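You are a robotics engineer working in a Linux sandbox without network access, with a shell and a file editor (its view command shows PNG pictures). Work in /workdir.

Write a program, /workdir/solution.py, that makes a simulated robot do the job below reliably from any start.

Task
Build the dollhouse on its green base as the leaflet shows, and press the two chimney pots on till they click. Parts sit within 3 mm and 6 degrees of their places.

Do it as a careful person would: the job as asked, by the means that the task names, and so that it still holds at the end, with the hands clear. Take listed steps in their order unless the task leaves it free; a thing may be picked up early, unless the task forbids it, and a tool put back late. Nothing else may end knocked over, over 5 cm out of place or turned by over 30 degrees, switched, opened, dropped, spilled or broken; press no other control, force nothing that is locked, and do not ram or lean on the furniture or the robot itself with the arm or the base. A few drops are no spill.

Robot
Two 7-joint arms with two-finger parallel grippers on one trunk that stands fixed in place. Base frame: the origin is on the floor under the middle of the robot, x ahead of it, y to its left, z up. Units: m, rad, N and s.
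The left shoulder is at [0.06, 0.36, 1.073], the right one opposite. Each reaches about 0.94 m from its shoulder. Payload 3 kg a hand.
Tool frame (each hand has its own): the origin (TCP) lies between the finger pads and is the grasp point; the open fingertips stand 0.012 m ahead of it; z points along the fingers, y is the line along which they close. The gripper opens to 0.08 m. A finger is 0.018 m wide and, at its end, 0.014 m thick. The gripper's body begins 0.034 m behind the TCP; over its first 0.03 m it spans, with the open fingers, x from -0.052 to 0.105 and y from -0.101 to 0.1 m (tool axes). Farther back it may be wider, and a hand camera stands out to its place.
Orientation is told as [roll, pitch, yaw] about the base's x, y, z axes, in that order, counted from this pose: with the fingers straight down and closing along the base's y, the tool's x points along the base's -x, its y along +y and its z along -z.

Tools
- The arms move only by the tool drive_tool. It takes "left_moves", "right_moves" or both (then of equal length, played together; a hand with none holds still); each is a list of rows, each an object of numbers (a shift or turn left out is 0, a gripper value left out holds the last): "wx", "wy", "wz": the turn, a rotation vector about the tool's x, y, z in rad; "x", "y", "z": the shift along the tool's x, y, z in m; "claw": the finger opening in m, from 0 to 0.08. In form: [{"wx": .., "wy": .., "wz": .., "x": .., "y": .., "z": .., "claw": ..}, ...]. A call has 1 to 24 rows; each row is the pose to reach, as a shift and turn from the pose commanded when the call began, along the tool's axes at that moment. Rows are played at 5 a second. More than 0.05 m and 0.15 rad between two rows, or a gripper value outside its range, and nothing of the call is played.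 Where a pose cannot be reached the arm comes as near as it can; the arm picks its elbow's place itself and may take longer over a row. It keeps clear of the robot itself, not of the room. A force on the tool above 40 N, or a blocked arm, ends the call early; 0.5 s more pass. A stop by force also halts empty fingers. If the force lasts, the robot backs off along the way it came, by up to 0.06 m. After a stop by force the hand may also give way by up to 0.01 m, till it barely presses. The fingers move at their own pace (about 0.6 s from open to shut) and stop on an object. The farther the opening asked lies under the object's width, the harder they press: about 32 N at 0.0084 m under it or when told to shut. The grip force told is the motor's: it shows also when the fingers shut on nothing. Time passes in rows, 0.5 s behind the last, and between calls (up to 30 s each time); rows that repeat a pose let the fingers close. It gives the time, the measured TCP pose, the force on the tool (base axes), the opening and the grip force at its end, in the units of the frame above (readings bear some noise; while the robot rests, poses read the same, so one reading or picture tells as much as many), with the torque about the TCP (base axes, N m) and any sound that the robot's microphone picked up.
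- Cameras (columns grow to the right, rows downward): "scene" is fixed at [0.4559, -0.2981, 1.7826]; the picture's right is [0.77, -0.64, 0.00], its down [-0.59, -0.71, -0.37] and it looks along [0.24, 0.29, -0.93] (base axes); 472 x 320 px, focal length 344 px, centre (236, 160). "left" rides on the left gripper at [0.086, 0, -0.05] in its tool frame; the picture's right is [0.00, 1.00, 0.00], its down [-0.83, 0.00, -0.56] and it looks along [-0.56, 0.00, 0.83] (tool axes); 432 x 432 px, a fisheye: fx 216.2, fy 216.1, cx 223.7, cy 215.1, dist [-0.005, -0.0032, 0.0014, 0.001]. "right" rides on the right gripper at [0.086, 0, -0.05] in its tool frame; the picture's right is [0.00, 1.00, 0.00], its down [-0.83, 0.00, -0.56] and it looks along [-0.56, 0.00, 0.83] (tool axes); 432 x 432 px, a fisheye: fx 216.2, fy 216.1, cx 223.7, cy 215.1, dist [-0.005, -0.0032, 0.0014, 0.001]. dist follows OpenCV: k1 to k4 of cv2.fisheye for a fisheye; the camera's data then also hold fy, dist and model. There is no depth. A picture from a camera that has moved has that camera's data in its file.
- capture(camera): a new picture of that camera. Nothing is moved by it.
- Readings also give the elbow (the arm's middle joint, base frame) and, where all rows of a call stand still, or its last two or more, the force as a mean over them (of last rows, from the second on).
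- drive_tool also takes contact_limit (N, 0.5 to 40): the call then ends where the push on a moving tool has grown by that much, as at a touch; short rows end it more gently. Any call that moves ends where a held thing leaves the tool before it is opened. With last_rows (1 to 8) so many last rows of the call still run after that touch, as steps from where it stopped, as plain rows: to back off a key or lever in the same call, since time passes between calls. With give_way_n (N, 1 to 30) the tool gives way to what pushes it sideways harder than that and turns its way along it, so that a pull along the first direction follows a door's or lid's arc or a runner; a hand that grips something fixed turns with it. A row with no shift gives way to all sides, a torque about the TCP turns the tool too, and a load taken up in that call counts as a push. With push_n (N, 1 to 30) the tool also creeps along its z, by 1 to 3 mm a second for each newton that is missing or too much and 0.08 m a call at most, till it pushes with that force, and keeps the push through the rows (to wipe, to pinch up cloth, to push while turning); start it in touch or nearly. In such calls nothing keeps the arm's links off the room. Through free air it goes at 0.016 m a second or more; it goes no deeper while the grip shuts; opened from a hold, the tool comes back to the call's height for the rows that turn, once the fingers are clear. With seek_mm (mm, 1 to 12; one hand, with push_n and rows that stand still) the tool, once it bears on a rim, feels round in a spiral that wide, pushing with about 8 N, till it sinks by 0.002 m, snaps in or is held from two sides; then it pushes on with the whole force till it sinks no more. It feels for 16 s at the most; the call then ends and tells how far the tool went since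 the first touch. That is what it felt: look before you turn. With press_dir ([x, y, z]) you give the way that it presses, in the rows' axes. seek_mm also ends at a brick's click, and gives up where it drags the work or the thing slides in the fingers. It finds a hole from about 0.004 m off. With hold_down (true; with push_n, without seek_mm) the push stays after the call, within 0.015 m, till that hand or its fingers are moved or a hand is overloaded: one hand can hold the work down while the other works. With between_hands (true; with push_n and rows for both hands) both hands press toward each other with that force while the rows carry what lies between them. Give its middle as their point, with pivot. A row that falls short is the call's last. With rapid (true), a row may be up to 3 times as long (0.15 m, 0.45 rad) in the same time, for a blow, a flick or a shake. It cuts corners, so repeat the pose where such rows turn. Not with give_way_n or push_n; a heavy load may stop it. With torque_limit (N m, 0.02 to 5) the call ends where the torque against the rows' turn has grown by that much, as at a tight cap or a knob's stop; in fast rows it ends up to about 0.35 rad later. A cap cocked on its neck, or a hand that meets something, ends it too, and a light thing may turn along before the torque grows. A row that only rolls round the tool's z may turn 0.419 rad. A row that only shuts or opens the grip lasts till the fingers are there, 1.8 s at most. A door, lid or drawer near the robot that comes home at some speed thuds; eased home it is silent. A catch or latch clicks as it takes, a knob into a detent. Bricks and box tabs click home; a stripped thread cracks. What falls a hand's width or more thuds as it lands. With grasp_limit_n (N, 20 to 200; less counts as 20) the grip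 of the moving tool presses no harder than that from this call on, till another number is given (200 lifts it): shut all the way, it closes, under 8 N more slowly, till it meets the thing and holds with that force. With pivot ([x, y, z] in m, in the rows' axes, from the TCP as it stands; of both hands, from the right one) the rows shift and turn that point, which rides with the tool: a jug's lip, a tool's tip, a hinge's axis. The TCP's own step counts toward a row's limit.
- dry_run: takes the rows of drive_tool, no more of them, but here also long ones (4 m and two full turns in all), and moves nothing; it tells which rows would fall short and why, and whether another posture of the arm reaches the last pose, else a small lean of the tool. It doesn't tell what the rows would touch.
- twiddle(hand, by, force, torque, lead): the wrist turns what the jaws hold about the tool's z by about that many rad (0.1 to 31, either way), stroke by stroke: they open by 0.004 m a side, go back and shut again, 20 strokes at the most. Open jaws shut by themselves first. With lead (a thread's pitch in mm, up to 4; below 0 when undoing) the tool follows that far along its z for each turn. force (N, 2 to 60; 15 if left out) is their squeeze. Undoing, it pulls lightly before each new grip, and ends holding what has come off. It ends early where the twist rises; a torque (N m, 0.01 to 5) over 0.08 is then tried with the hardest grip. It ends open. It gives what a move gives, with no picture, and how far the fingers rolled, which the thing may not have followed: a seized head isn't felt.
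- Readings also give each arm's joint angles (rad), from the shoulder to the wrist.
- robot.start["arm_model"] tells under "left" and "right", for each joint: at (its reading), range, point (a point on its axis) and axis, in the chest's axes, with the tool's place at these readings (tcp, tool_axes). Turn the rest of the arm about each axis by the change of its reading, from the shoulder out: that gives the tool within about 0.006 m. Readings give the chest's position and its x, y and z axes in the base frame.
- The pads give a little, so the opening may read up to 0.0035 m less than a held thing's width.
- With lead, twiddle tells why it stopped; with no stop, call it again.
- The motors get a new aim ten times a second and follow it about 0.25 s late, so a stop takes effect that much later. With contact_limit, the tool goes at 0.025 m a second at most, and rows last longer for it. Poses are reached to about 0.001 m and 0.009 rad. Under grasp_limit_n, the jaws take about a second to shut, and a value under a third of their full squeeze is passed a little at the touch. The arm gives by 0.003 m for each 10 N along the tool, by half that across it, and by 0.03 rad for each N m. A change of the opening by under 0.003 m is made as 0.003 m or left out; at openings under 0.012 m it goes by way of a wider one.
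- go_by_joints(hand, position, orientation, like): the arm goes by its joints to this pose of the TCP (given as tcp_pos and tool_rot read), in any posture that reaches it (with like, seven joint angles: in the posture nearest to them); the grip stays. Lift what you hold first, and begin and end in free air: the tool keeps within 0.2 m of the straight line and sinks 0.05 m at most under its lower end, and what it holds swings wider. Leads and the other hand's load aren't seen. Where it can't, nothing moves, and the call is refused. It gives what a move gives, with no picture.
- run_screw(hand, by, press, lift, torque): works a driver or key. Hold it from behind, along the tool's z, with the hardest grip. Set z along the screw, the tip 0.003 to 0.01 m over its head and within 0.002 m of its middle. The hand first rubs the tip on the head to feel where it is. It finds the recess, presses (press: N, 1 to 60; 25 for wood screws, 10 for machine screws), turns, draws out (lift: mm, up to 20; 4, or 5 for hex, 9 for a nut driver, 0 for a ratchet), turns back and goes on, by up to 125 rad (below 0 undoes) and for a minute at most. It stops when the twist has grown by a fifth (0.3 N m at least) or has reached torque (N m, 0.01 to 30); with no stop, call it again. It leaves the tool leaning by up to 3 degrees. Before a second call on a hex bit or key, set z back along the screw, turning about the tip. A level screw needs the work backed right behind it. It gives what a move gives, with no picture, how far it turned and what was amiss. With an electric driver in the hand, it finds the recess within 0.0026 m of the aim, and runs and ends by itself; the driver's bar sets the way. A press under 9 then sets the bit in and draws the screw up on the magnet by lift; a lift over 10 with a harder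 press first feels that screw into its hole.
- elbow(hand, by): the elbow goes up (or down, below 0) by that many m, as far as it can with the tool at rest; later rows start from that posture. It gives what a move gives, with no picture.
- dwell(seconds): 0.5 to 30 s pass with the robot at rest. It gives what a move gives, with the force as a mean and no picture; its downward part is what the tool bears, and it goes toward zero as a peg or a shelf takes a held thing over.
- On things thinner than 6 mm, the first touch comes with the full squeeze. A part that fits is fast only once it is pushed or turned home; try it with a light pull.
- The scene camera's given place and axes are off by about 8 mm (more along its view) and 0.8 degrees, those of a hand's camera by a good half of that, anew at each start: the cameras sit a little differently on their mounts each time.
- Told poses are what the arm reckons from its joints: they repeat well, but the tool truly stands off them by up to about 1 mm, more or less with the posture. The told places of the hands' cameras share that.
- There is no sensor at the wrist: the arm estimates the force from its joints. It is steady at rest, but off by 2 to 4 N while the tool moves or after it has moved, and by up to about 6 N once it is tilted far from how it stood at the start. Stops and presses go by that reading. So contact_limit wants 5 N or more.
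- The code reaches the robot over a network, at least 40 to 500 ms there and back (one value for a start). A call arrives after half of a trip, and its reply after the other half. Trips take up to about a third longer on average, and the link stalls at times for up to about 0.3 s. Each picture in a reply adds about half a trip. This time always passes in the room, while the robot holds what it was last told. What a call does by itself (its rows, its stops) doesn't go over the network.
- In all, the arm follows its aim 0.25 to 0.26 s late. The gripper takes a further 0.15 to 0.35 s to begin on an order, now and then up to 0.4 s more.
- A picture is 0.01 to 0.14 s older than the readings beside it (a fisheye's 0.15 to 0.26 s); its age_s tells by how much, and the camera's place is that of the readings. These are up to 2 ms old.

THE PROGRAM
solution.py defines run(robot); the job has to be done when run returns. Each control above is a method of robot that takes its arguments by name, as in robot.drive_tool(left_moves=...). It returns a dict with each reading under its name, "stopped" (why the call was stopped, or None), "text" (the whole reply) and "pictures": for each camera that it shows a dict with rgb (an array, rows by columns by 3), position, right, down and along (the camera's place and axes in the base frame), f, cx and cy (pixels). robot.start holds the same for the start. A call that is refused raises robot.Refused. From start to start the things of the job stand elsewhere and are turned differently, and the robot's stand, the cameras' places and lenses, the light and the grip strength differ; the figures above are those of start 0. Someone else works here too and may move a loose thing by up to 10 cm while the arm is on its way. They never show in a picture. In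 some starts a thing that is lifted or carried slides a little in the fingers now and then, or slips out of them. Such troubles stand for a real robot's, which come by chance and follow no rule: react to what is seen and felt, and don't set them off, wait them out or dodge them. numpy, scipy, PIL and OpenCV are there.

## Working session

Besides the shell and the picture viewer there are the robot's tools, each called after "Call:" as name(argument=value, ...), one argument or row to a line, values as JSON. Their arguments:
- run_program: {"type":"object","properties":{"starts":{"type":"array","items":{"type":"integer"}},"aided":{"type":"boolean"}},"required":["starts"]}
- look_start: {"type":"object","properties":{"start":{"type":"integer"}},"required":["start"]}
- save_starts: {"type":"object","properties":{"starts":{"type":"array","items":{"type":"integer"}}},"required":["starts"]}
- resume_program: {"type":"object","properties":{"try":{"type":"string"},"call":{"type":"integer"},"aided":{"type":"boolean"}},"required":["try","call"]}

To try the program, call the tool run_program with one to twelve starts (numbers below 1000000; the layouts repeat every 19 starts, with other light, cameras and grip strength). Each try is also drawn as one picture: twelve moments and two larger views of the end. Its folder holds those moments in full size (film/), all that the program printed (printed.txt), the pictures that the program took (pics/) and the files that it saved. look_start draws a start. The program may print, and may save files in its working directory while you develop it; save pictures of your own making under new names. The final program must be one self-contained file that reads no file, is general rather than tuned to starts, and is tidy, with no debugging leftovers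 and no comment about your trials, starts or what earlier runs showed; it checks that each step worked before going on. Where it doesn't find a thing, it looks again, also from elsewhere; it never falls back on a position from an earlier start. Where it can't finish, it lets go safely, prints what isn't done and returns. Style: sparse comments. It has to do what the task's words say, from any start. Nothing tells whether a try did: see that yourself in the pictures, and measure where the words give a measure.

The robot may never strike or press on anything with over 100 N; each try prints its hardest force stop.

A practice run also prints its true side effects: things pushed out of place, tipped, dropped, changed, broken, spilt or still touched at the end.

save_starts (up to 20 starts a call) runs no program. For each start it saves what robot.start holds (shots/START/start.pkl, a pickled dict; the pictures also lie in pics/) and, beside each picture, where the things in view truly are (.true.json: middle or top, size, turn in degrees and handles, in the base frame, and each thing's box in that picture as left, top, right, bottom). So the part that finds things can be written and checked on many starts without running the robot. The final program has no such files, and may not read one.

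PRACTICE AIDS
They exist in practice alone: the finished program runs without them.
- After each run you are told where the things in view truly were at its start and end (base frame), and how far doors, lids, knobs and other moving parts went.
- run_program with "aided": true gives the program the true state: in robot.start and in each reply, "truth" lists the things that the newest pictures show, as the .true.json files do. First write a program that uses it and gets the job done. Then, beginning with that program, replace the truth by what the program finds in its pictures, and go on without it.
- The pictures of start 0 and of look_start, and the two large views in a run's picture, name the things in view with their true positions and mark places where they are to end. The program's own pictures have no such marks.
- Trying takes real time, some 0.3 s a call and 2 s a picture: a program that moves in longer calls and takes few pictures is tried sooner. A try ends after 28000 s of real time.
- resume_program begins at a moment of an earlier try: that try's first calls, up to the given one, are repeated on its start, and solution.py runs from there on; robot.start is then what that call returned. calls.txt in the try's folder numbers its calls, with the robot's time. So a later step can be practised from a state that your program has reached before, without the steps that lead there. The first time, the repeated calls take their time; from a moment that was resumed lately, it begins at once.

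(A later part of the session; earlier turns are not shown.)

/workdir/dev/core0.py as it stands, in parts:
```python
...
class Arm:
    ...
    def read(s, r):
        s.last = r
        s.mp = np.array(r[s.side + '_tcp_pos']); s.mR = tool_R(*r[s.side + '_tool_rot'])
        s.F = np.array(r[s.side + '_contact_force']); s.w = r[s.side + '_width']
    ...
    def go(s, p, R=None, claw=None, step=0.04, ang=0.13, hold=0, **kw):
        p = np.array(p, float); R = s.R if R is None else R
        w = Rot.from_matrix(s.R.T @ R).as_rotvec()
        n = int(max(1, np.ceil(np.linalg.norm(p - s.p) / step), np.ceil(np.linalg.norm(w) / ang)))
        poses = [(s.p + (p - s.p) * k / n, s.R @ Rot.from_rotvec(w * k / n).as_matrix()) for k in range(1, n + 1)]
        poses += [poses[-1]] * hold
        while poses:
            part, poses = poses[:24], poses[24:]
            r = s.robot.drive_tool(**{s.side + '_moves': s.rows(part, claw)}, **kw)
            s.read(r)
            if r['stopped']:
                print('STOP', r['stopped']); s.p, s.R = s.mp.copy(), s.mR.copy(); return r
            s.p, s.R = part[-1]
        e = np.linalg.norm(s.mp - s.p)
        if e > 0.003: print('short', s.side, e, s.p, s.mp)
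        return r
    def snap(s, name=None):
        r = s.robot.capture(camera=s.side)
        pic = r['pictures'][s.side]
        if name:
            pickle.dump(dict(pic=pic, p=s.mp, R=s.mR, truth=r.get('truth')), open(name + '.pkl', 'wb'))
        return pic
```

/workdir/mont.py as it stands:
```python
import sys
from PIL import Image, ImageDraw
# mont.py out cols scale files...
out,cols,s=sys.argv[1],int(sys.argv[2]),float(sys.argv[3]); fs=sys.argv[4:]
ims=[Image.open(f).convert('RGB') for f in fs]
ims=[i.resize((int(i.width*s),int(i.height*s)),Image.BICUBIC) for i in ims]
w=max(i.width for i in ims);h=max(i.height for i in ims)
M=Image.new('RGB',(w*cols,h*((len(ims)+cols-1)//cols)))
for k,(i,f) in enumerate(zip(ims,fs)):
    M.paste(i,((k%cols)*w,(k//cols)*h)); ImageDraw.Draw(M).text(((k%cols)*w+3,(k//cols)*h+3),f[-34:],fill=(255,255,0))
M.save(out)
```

View /workdir/v/a.png

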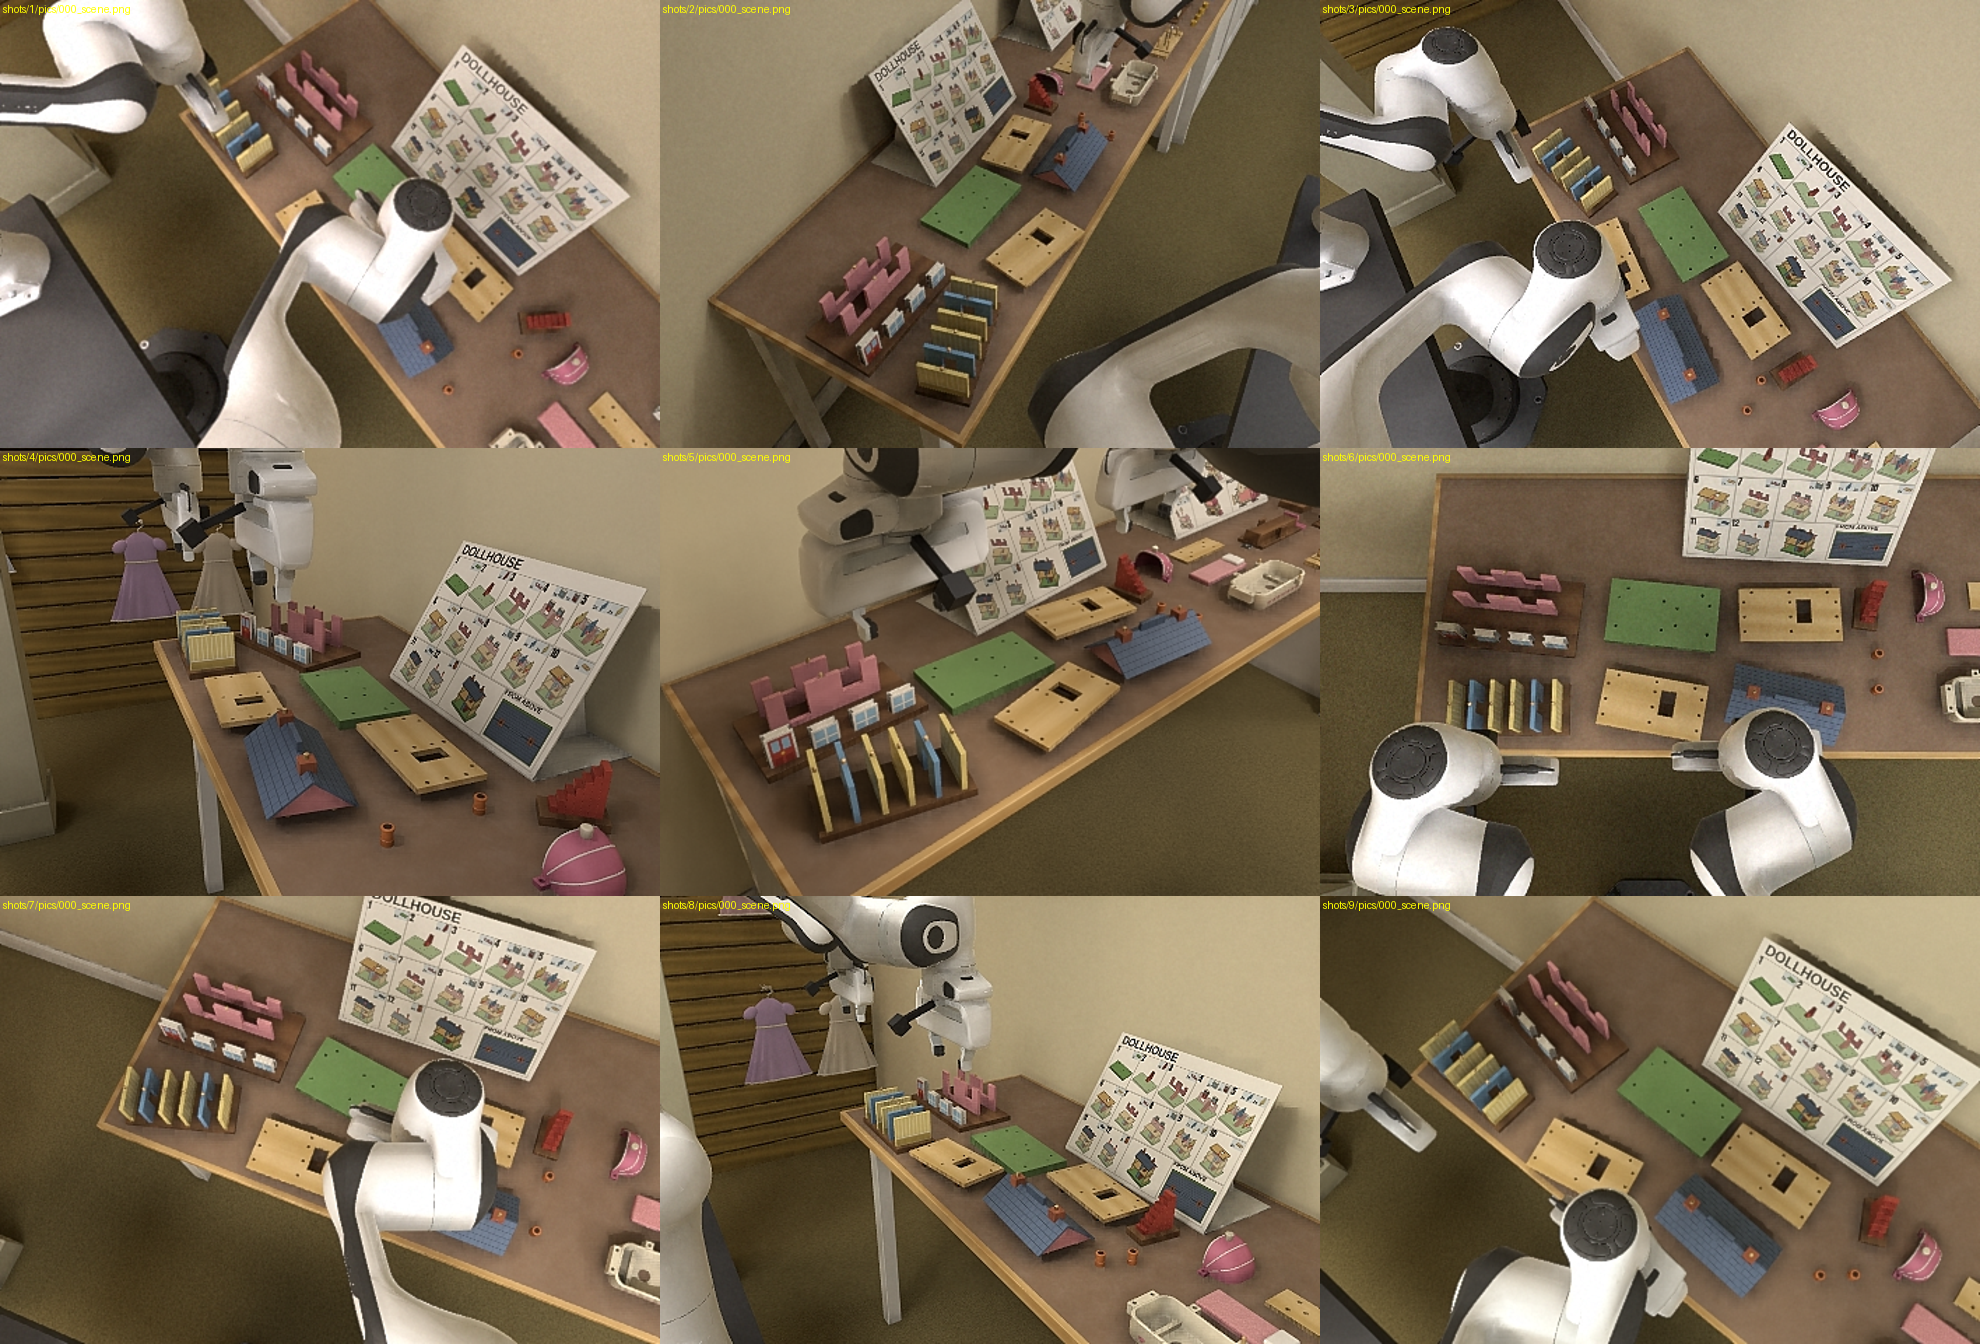

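```bash
cd /workdir; python3 mont.py v/a.png 3 1 runs/004_start0/pics/0{03,12,14,17,32,34}_right.png
```

```text
(no output)
```

View /workdir/v/a.png

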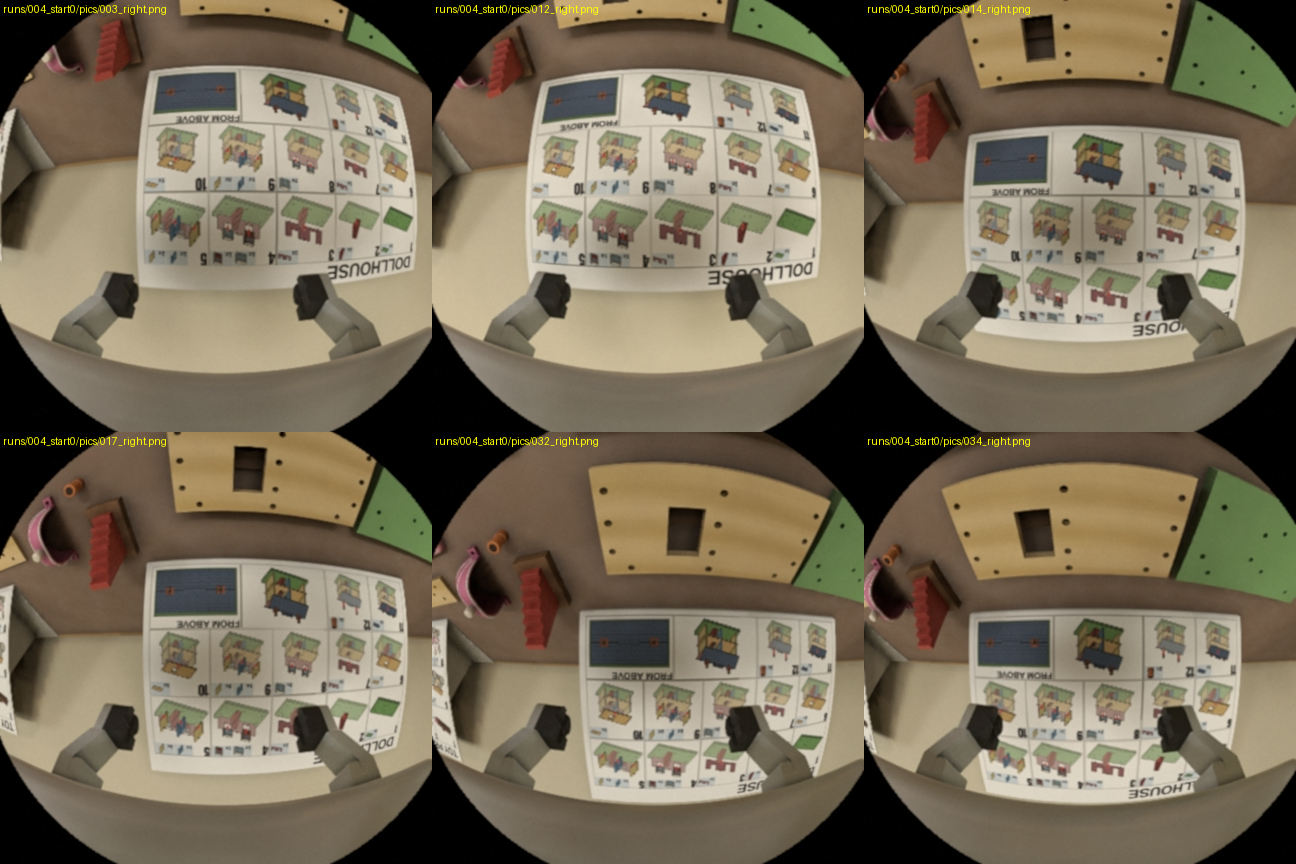

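```bash
cd /workdir; cat > dev/kin.py <<'E'
import numpy as np, pickle
from scipy.spatial.transform import Rotation as Rot
from scipy.optimize import least_squares
R0 = np.diag([-1.0, 1.0, -1.0])
def tool_R(roll=0.0, pitch=0.0, yaw=0.0):
    return Rot.from_euler('xyz', [roll, pitch, yaw]).as_matrix() @ R0
st=pickle.load(open('/workdir/shots/0/start.pkl','rb'))
CH=np.array([0,0,1.073])
def rod(a,t):
    K=np.array([[0,-a[2],a[1]],[a[2],0,-a[0]],[-a[1],a[0],0]]); return np.eye(3)+np.sin(t)*K+(1-np.cos(t))*K@K
class Kin:
    def __init__(s,side):
        m=st['arm_model'][side]; s.at=np.array(m['at']); s.rng=np.array(m['range']); s.pt=np.array(m['point'])+CH
        s.ax=np.array(m['axis']); s.ax/=np.linalg.norm(s.ax,axis=1)[:,None]; s.tcp=np.array(m['tcp'])+CH; s.R=np.array(m['tool_axes']).T
    def fk(s,q,full=False):
        R=np.eye(3);t=np.zeros(3);P=[];A=[]
        for i in range(7):
            P.append(R@s.pt[i]+t);A.append(R@s.ax[i])
            Q=rod(s.ax[i],q[i]-s.at[i]); t=t+R@(s.pt[i]-Q@s.pt[i]); R=R@Q
        p=R@s.tcp+t
        if full: return p,R@s.R,np.array(P),np.array(A)
        return p,R@s.R
    def ik(s,p,R,q0=None,it=150):
        q=s.at.copy() if q0 is None else np.array(q0,float)
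        for k in range(it):
            pp,RR,P,A=s.fk(q,True)
            e=np.r_[p-pp,0.3*Rot.from_matrix(R@RR.T).as_rotvec()]
            if np.linalg.norm(e)<1e-4: break
            J=np.vstack([np.cross(A,pp-P).T,0.3*A.T])
            dq=J.T@np.linalg.solve(J@J.T+1e-4*np.eye(6),e)
            dq*=min(1,0.2/np.abs(dq).max())
            q=np.clip(q+dq,s.rng[:,0],s.rng[:,1])
        return q,np.linalg.norm(e)
if __name__=='__main__':
    k=Kin('right')
    print(k.fk([0.208, 0.384, 0.044, 1.677, -0.017, 1.082, 0.255]))
    for z in (0.75,0.8,0.85,0.9,0.95,1.0):
        o=[]
        for pit in (0,10,20,30,45,60,75,90):
            a=np.radians(pit)
            wz=z+0.207*np.cos(a)-0.088*np.sin(a)-1.073
            o.append(np.sqrt(0.7193**2-wz**2)+0.088*np.cos(a)+0.207*np.sin(a))
        print(z,np.round(o,3))
E
python3 dev/kin.py
```

```text
(array([ 0.70019608, -0.19888797,  1.02019555]), array([[-0.99999749, -0.00190654, -0.00138256],
       [-0.00190809,  0.99999769,  0.00107476],
       [ 0.00138047,  0.00107715, -0.99999865]]))
0.75 [0.798 0.829 0.855 0.874 0.887 0.879 0.849 0.797]
0.8 [0.804 0.837 0.865 0.886 0.903 0.899 0.874 0.829]
0.85 [0.807 0.841 0.87  0.894 0.914 0.915 0.896 0.856]
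0.9 [0.806 0.842 0.873 0.898 0.922 0.928 0.912 0.877]
0.95 [0.802 0.839 0.872 0.899 0.927 0.936 0.925 0.895]
1.0 [0.795 0.833 0.867 0.896 0.928 0.941 0.934 0.908]
```

```bash
cd /workdir; python3 - <<'E'
import re
s=open('dev/core0.py').read()
s=s.replace("""            s.p, s.R = part[-1]
        e = np.linalg.norm(s.mp - s.p)
        if e > 0.003: print('short', s.side, e, s.p, s.mp)
""","""            s.p, s.R = part[-1]
            e = np.linalg.norm(s.mp - s.p)
            if e > 0.004 and np.linalg.norm(s.F) < 6:
                print('short', s.side, e, s.p, s.mp, r['text'][:200]); s.p, s.R = s.mp.copy(), s.mR.copy(); return r
""")
open('dev/core0.py','w').write(s)
E
cat dev/core0.py > solution.py; cat >> solution.py <<'E'

CAM = np.array([0.086, 0, -0.05])
def run(robot):
    a = Arm(robot, 'right'); b = Arm(robot, 'left')
    a.go([0.65, -0.3, 1.05])
    Rz = lambda t: Rot.from_rotvec([0, 0, t]).as_matrix()
    a.go(a.p, tool_R() @ Rz(-1.6), ang=0.14); a.go(a.p, tool_R() @ Rz(-3.14), ang=0.14)
    k = 0
    for z, pit, ys in ((0.89, 1.0, (-0.36, -0.28, -0.2, -0.12, -0.06)), (0.82, 0.95, (-0.06, -0.12, -0.2, -0.28, -0.36)), (0.785, 0.8, (-0.36, -0.28, -0.2, -0.12, -0.06))):
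        for y in ys:
            reach = {0.89: 0.915, 0.82: 0.895, 0.785: 0.885}[z]
            x = min(0.06 + np.sqrt(reach**2 - (y + 0.36)**2), 0.945 + 0.64 * (z - 0.72) - 0.05)
            yaw = np.arctan2(y + 0.36, x - 0.06)
            R = tool_R(0, -pit, yaw) @ Rz(-3.14)
            p = np.array([x, y, z])
            if k == 0: a.go([0.85, -0.36, 0.98], R)
            a.go(p, R); print(p, a.mp, a.last['right_joint angles'])
            a.snap('l%02d' % k); k += 1
    a.go([0.8, -0.2, 1.0])
E
```

```text
(no output)
```

Call:
run_program(
  starts=[0],
)

```text
start 0: the program ran to its end; ended at 31 s after 35 calls; force stops 0; side effects: none; picture: runs/005_start0/film.png
truly, at the start (base frame, m): house base middle [0.821, -0.037, 0.729], turned -92.0 degrees; staircase middle [0.894, -0.455, 0.764], turned -87.0 degrees; door wall middle [0.845, 0.292, 0.769], turned -92.0 degrees; toy door middle [0.786, 0.396, 0.756], turned -92.0 degrees; toy window middle [0.784, 0.328, 0.746], turned -92.0 degrees; side wall middle [0.638, 0.399, 0.769], turned 4.0 degrees; inner wall middle [0.64, 0.361, 0.769], turned 4.0 degrees; side wall middle [0.643, 0.323, 0.769], turned 4.0 degrees; house floor middle [0.66, -0.05, 0.742], turned -95.0 degrees; window wall middle [0.895, 0.291, 0.769], turned -92.0 degrees; toy window middle [0.781, 0.261, 0.746], turned -92.0 degrees; toy window middle [0.779, 0.193, 0.746], turned -92.0 degrees; side wall middle [0.645, 0.285, 0.769], turned 4.0 degrees; inner wall middle [0.648, 0.247, 0.769], turned 4.0 degrees; side wall middle [0.65, 0.209, 0.769], turned 4.0 degrees; house floor middle [0.817, -0.265, 0.742], turned -90.0 degrees
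truly, at the end (base frame, m): house base middle [0.821, -0.037, 0.729], turned -92.0 degrees; staircase middle [0.894, -0.455, 0.764], turned -87.0 degrees; door wall middle [0.845, 0.292, 0.769], turned -92.0 degrees; toy door middle [0.786, 0.396, 0.756], turned -92.0 degrees; toy window middle [0.784, 0.328, 0.746], turned -92.0 degrees; side wall middle [0.638, 0.399, 0.769], turned 4.0 degrees; inner wall middle [0.64, 0.361, 0.769], turned 4.0 degrees; side wall middle [0.643, 0.323, 0.769], turned 4.0 degrees; house floor middle [0.66, -0.05, 0.742], turned -95.0 degrees; window wall middle [0.895, 0.291, 0.769], turned -92.0 degrees; toy window middle [0.781, 0.261, 0.746], turned -92.0 degrees; toy window middle [0.779, 0.193, 0.746], turned -92.0 degrees; side wall middle [0.645, 0.285, 0.769], turned 4.0 degrees; inner wall middle [0.648, 0.247, 0.769], turned 4.0 degrees; side wall middle [0.65, 0.209, 0.769], turned 4.0 degrees; house floor middle [0.817, -0.265, 0.742], turned -90.0 degrees
[ 0.975 -0.36   0.89 ] [ 0.9752 -0.3603  0.8909] [-0.037, 1.332, 0.044, 0.81, -0.197, 0.009, -2.995]
[ 0.97149602 -0.28        0.89      ] [ 0.9718 -0.2804  0.8897] [0.042, 1.335, 0.052, 0.806, -0.236, 0.003, -2.965]
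[ 0.96090233 -0.2         0.89      ] [ 0.961  -0.2003  0.8898] [0.124, 1.335, 0.059, 0.805, -0.272, 0.005, -2.936]
[ 0.94296376 -0.12        0.89      ] [ 0.9434 -0.1209  0.8897] [0.209, 1.339, 0.063, 0.798, -0.307, 0.005, -2.906]
[ 0.92442177 -0.06        0.89      ] [ 0.9243 -0.0596  0.8896] [0.293, 1.335, 0.045, 0.808, -0.237, -0.002, -2.953]
[ 0.90322298 -0.06        0.82      ] [ 0.903  -0.0598  0.8202] [0.305, 1.396, 0.017, 0.852, -0.26, -0.063, -2.911]
[ 0.92222097 -0.12        0.82      ] [ 0.922  -0.1196  0.8206] [0.223, 1.4, 0.038, 0.846, -0.284, -0.059, -2.913]
[ 0.94058219 -0.2         0.82      ] [ 0.94   -0.2     0.8198] [0.133, 1.398, 0.033, 0.848, -0.302, -0.059, -2.892]
[ 0.95141741 -0.28        0.82      ] [ 0.9513 -0.2791  0.82  ] [0.056, 1.398, 0.023, 0.85, -0.211, -0.061, -2.965]
[ 0.955 -0.36   0.82 ] [ 0.9552 -0.3599  0.8198] [-0.04, 1.401, 0.033, 0.845, -0.237, -0.058, -2.951]
[ 0.9366 -0.36    0.785 ] [ 0.9359 -0.3596  0.784 ] [-0.059, 1.353, 0.066, 0.951, -0.262, 0.038, -2.96]
[ 0.9366 -0.28    0.785 ] [ 0.9366 -0.2807  0.7846] [0.024, 1.377, 0.08, 0.901, -0.295, 0.068, -2.937]
[ 0.93041657 -0.2         0.785     ] [ 0.9306 -0.1994  0.7844] [0.124, 1.412, 0.082, 0.834, -0.244, 0.098, -2.985]
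[ 0.91183625 -0.12        0.785     ] [ 0.9118 -0.1203  0.7845] [0.211, 1.408, 0.087, 0.841, -0.283, 0.099, -2.957]
[ 0.89260135 -0.06        0.785     ] [ 0.8923 -0.0602  0.7854] [0.274, 1.407, 0.099, 0.843, -0.311, 0.099, -2.941]
```

```bash
cd /workdir; python3 mont.py v/a.png 5 0.9 $(ls runs/005_start0/pics/*_right.png | tail -15)
```

```text
(no output)
```

View /workdir/v/a.png

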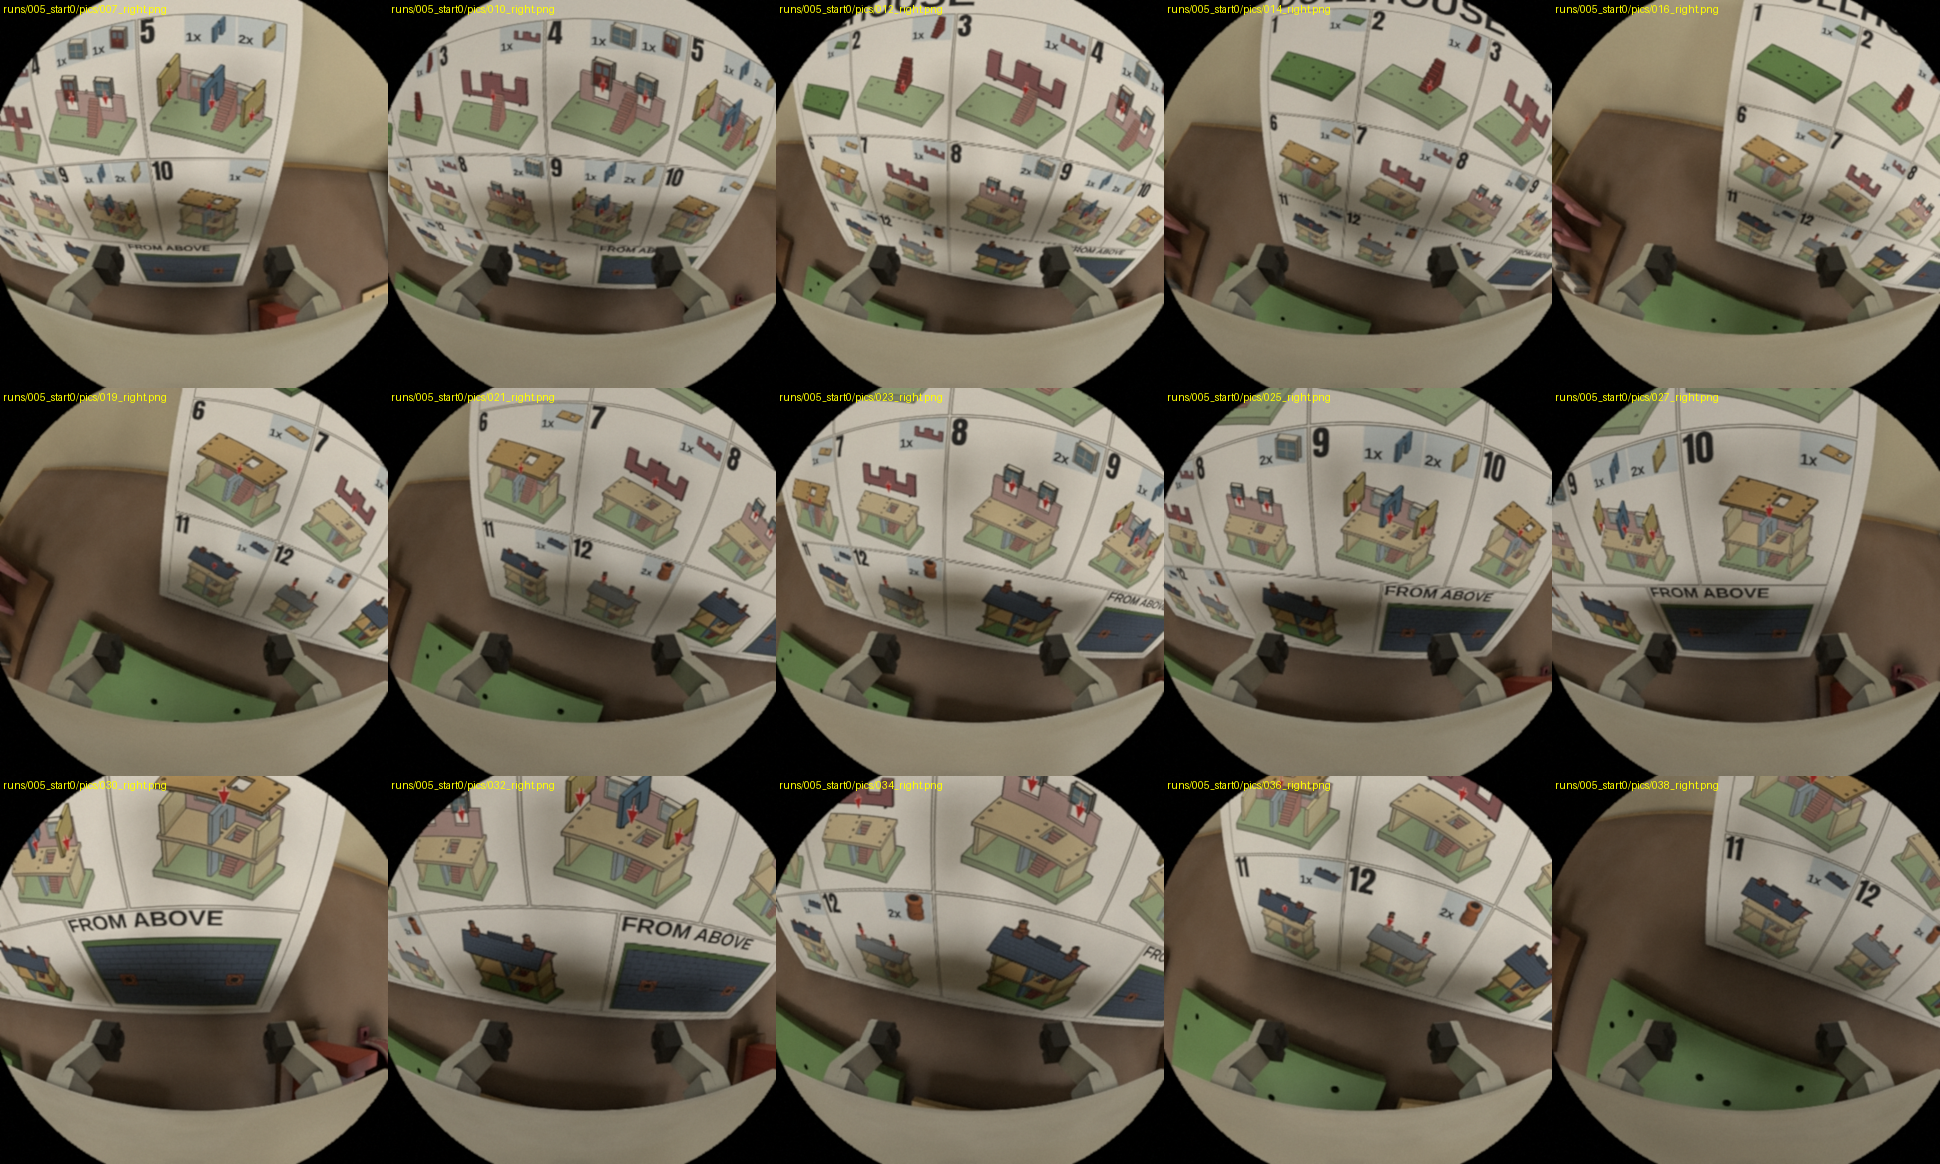

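```bash
cd /workdir; cat > dev/vis.py <<'E'
import numpy as np, cv2, json, pickle
def load(png):
    c=json.load(open(png[:-4]+'.json')); c={k:(np.array(v) if isinstance(v,list) else v) for k,v in c.items()}
    c['rgb']=cv2.imread(png)[:,:,::-1].copy(); return c
def project(c,P):
    d=np.asarray(P,float)-c['position']; x,y,z=d@c['right'],d@c['down'],d@c['along']
    if 'dist' not in c: return np.stack([c['cx']+c['f']*x/z,c['cy']+c['f']*y/z],-1)
    r=np.hypot(x,y)+1e-12; t=np.arctan2(r,z); k=c['dist']; t2=t*t
    td=t*(1+t2*(k[0]+t2*(k[1]+t2*(k[2]+t2*k[3]))))
    return np.stack([c['cx']+c['f']*td*x/r,c['cy']+c['fy']*td*y/r],-1)
def ray(c,uv):
    uv=np.asarray(uv,float)
    x=(uv[...,0]-c['cx'])/c['f']; y=(uv[...,1]-c['cy'])/c.get('fy',c['f'])
    if 'dist' in c:
        td=np.hypot(x,y)+1e-12; t=td.copy(); k=c['dist']
        for _ in range(5): t2=t*t; t=td/(1+t2*(k[0]+t2*(k[1]+t2*(k[2]+t2*k[3]))))
        x,y,z=np.sin(t)*x/td,np.sin(t)*y/td,np.cos(t)
    else: z=np.ones_like(x)
    return x[...,None]*c['right']+y[...,None]*c['down']+z[...,None]*c['along']
def onz(c,uv,z):
    d=ray(c,uv); return c['position']+d*((z-c['position'][2])/d[...,2])[...,None]
def ortho(c,o,ex,ey,w,h,res):
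    u,v=np.meshgrid((np.arange(int(w/res))+.5)*res,(np.arange(int(h/res))+.5)*res)
    uv=project(c,np.array(o)+u[...,None]*np.array(ex)+v[...,None]*np.array(ey)).astype(np.float32)
    return cv2.remap(c['rgb'],uv[...,0],uv[...,1],cv2.INTER_CUBIC)
def pinhole(c,target,up,fov,n=600):
    z=np.array(target)-c['position']; z/=np.linalg.norm(z); x=np.cross(z,up); x/=np.linalg.norm(x); y=np.cross(z,x)
    w=2*np.tan(fov/2); return ortho(c,c['position']+z-x*w/2-y*w/2,x,y,w,w,w/n*0.99999)
def save(p,im): cv2.imwrite(p,np.ascontiguousarray(im[:,:,::-1]))
def tile(ims,cols):
    h=max(i.shape[0] for i in ims); w=max(i.shape[1] for i in ims)
    M=np.zeros((h*((len(ims)+cols-1)//cols),w*cols,3),np.uint8)
    for k,i in enumerate(ims): M[k//cols*h:k//cols*h+i.shape[0],k%cols*w:k%cols*w+i.shape[1]]=i
    return M
E
python3 - <<'E'
import sys; sys.path.insert(0,'dev')
from vis import *
n = np.array([-0.84, 0, 0.54]); up = np.array([0.54, 0, 0.84]); o = np.array([0.945, 0, 0.72])
L=lambda k: load('runs/005_start0/pics/%03d_right.png'%k)
def cell(k,y,h):
    im=ortho(L(k),o+up*(h+0.05)+[0,y+0.05,0],[0,-1,0],-up,0.1,0.1,0.00016)
    g=im.astype(float); g=g+1.2*(g-cv2.GaussianBlur(g,(0,0),4)); return np.clip(g*1.25,0,255).astype(np.uint8)
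save('v/a.png',tile([cell(16,-0.04,0.22),cell(14,-0.12,0.22),cell(12,-0.2,0.22),cell(10,-0.285,0.22),cell(7,-0.365,0.22),cell(21,-0.04,0.13)],3))
save('v/b.png',tile([cell(21,-0.12,0.13),cell(23,-0.2,0.13),cell(25,-0.285,0.13),cell(27,-0.365,0.13),cell(38,-0.04,0.05),cell(34,-0.23,0.05)],3))
E
```

```text
(no output)
```

View /workdir/v/a.png

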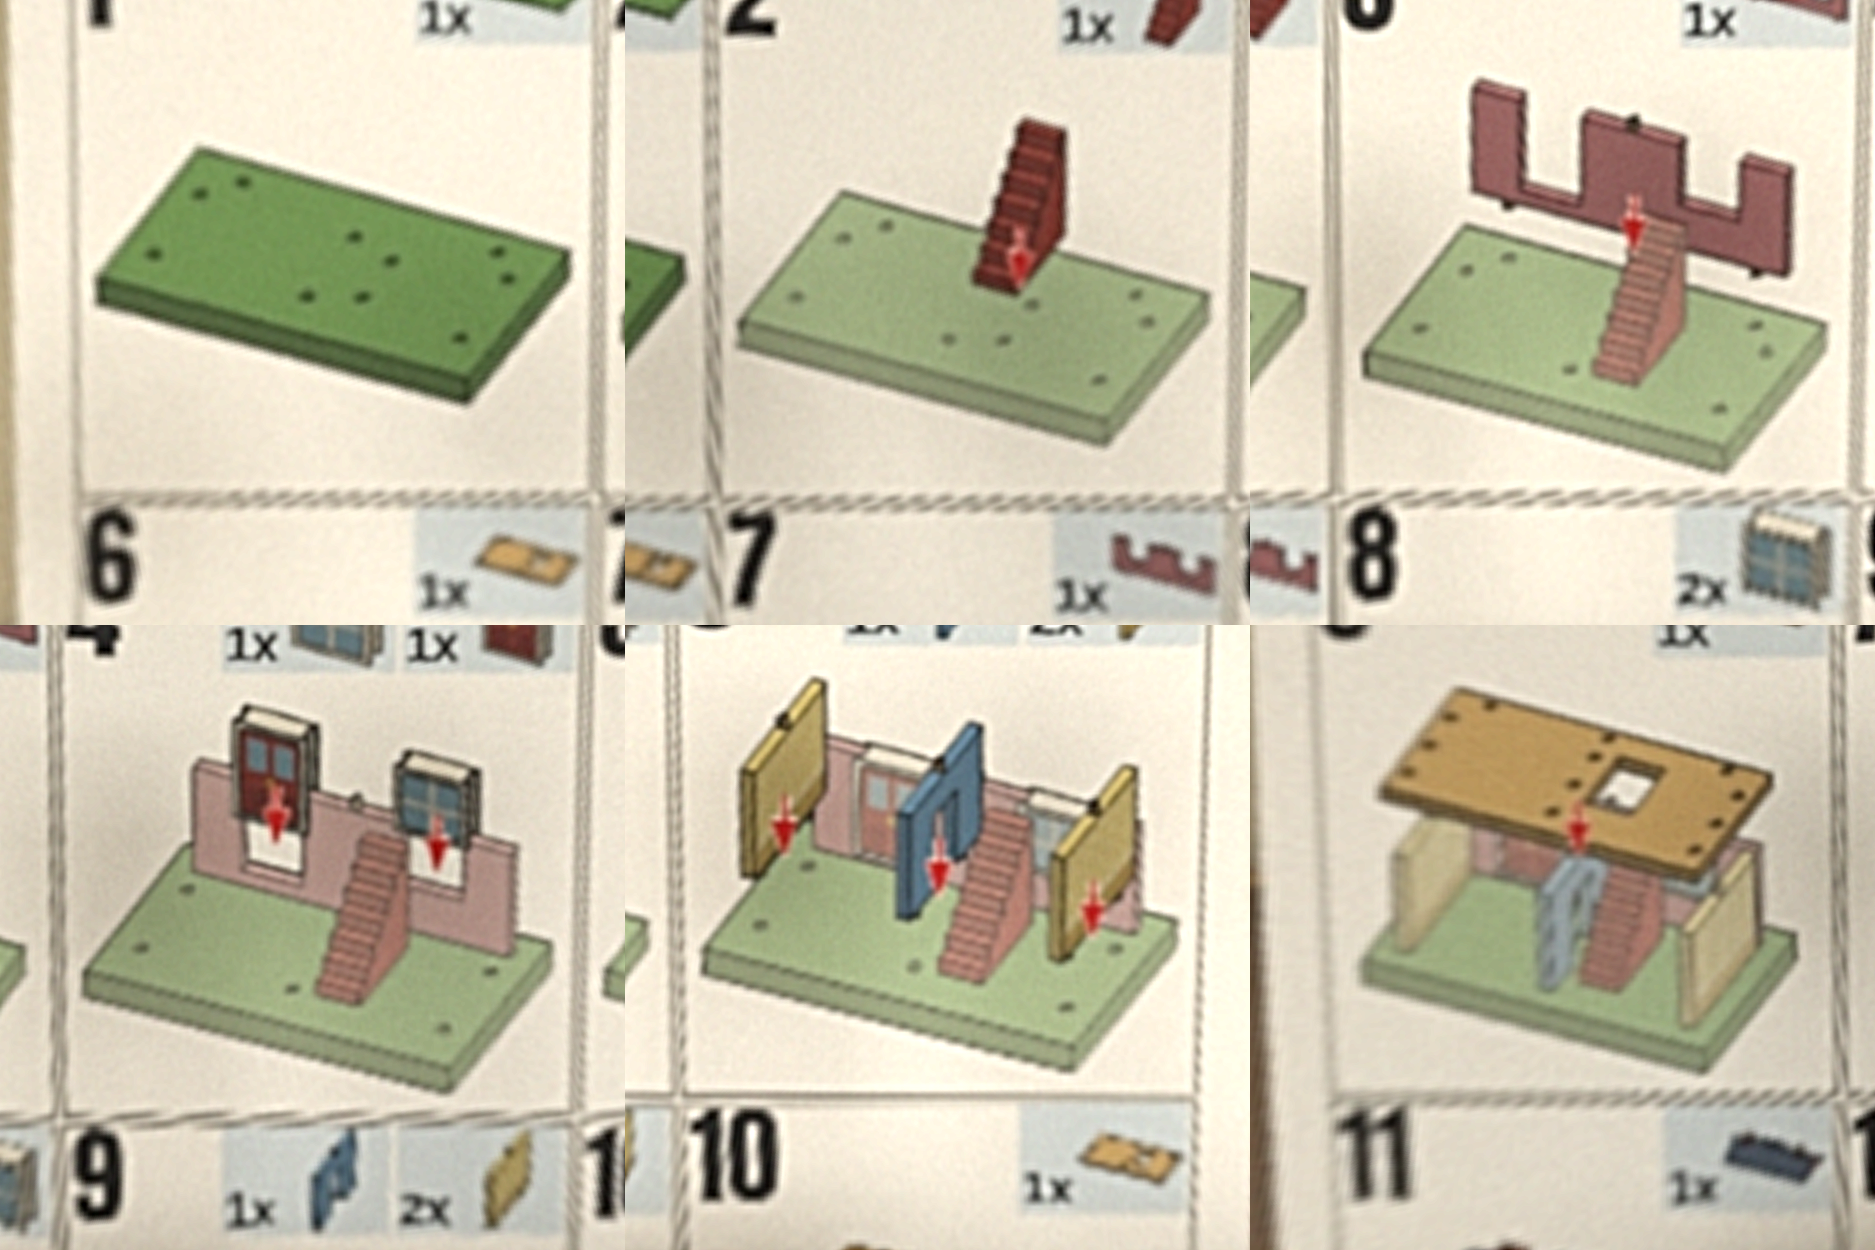

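View /workdir/v/b.png

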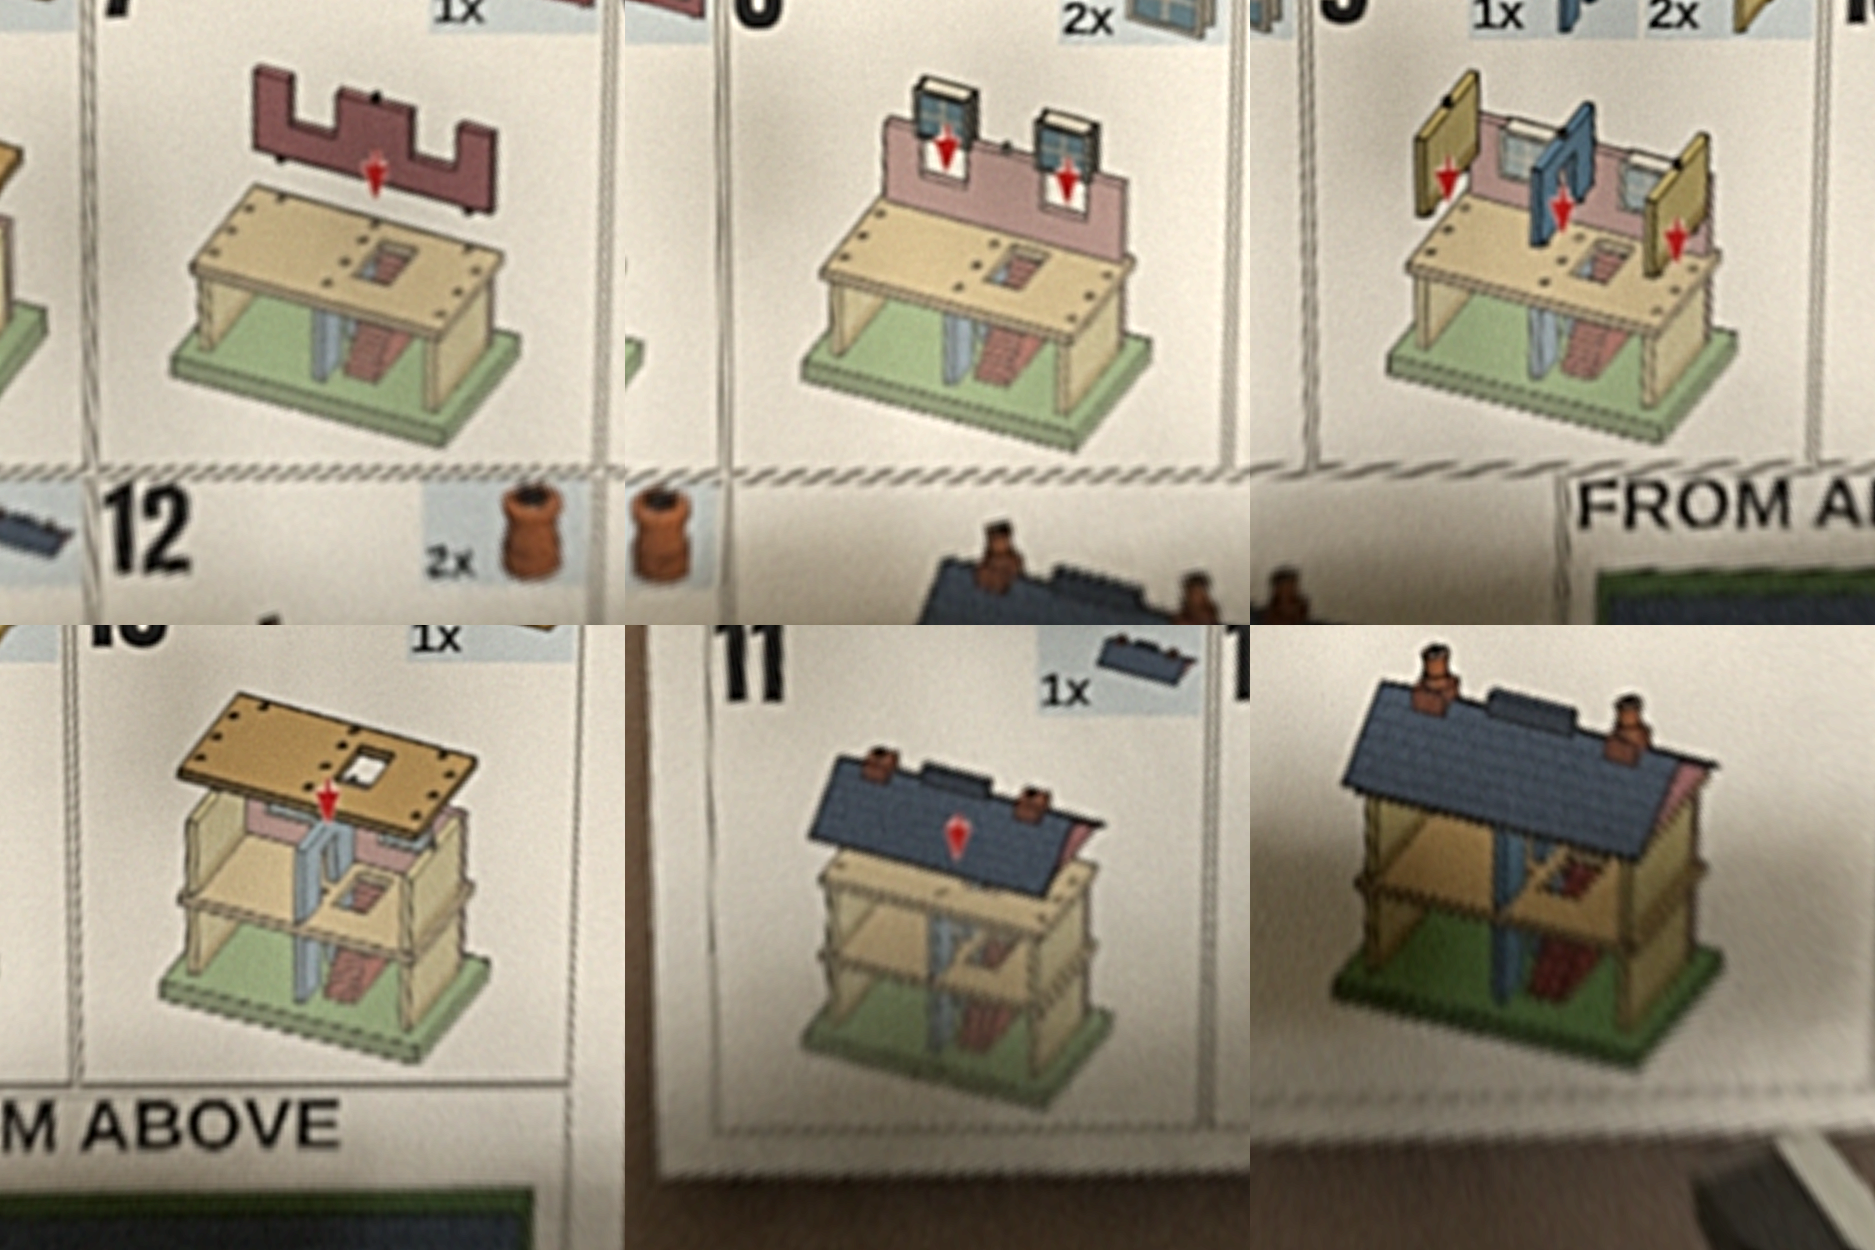

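```bash
cd /workdir; cat >> dev/core0.py <<'E'

CAM = np.array([0.086, 0, -0.05])
def Rz(t): return Rot.from_rotvec([0, 0, t]).as_matrix()
def lean_R(tilt, azim, spin):
    """fingers lean by tilt toward azimuth azim; spin 0: camera on the robot's side, -pi: on the far side"""
    return tool_R(0, -tilt, azim) @ Rz(spin)
def look(a, target, dist, R, name=None):
    c = np.array(target) - R @ np.array([-0.5617, 0, 0.8274]) * dist
    a.go(c - R @ CAM, R); return a.snap(name)
E
cat dev/core0.py > solution.py; cat >> solution.py <<'E'

def run(robot):
    a = Arm(robot, 'right'); b = Arm(robot, 'left')
    a.go([0.6, -0.3, 1.0]); b.go([0.6, 0.36, 1.0])
    T = dict(base=[0.821, -0.037, 0.738], f1=[0.66, -0.05, 0.747], f2=[0.817, -0.265, 0.747], roof=[0.655, -0.27, 0.77], st=[0.894, -0.455, 0.76], pot=[0.75, -0.45, 0.73])
    for k in ('f1', 'base', 'f2', 'roof', 'pot', 'st'):
        look(a, T[k], 0.2, lean_R(0, 0, 0), 'r0' + k)
    a.go([0.7, -0.3, 0.95], lean_R(0, 0, -1.57))
    for k in ('f1', 'roof', 'pot'):
        look(a, T[k], 0.2, lean_R(0, 0, -1.57), 'r1' + k)
    a.go([0.7, -0.3, 0.95], lean_R(0.6, 0, -3.14))
    for k in ('st', 'pot', 'roof', 'f2', 'base', 'f1'):
        look(a, T[k], 0.17, lean_R(0.6, 0, -3.14), 'r2' + k)
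    a.go([0.6, -0.4, 1.0])
    U = dict(w=[0.644, 0.3, 0.79], win=[0.783, 0.22, 0.75], door=[0.786, 0.37, 0.75], lw=[0.87, 0.29, 0.78])
    for k in ('w', 'win', 'door', 'lw'):
        look(b, U[k], 0.2, lean_R(0, 0, 0), 'l0' + k)
    b.go([0.7, 0.3, 0.95], lean_R(0.6, 0, 0))
    look(b, U['lw'], 0.25, lean_R(0.5, 0, 0), 'l1lw')
    b.go([0.7, 0.3, 0.95], lean_R(0, 0, 0))
    print(b.last['text'])
    b.go([0.7, 0.3, 0.95], lean_R(0, 0, -1.57))
    look(b, [0.65, 0.21, 0.77], 0.2, lean_R(0, 0, -1.57), 'l1w')
    b.go([0.7, 0.3, 0.95], lean_R(0.6, 0, -3.14))
    for k in ('w', 'win', 'door', 'lw'):
        look(b, U[k], 0.19, lean_R(0.6, 0, -3.14), 'l2' + k)
E
```

```text
(no output)
```

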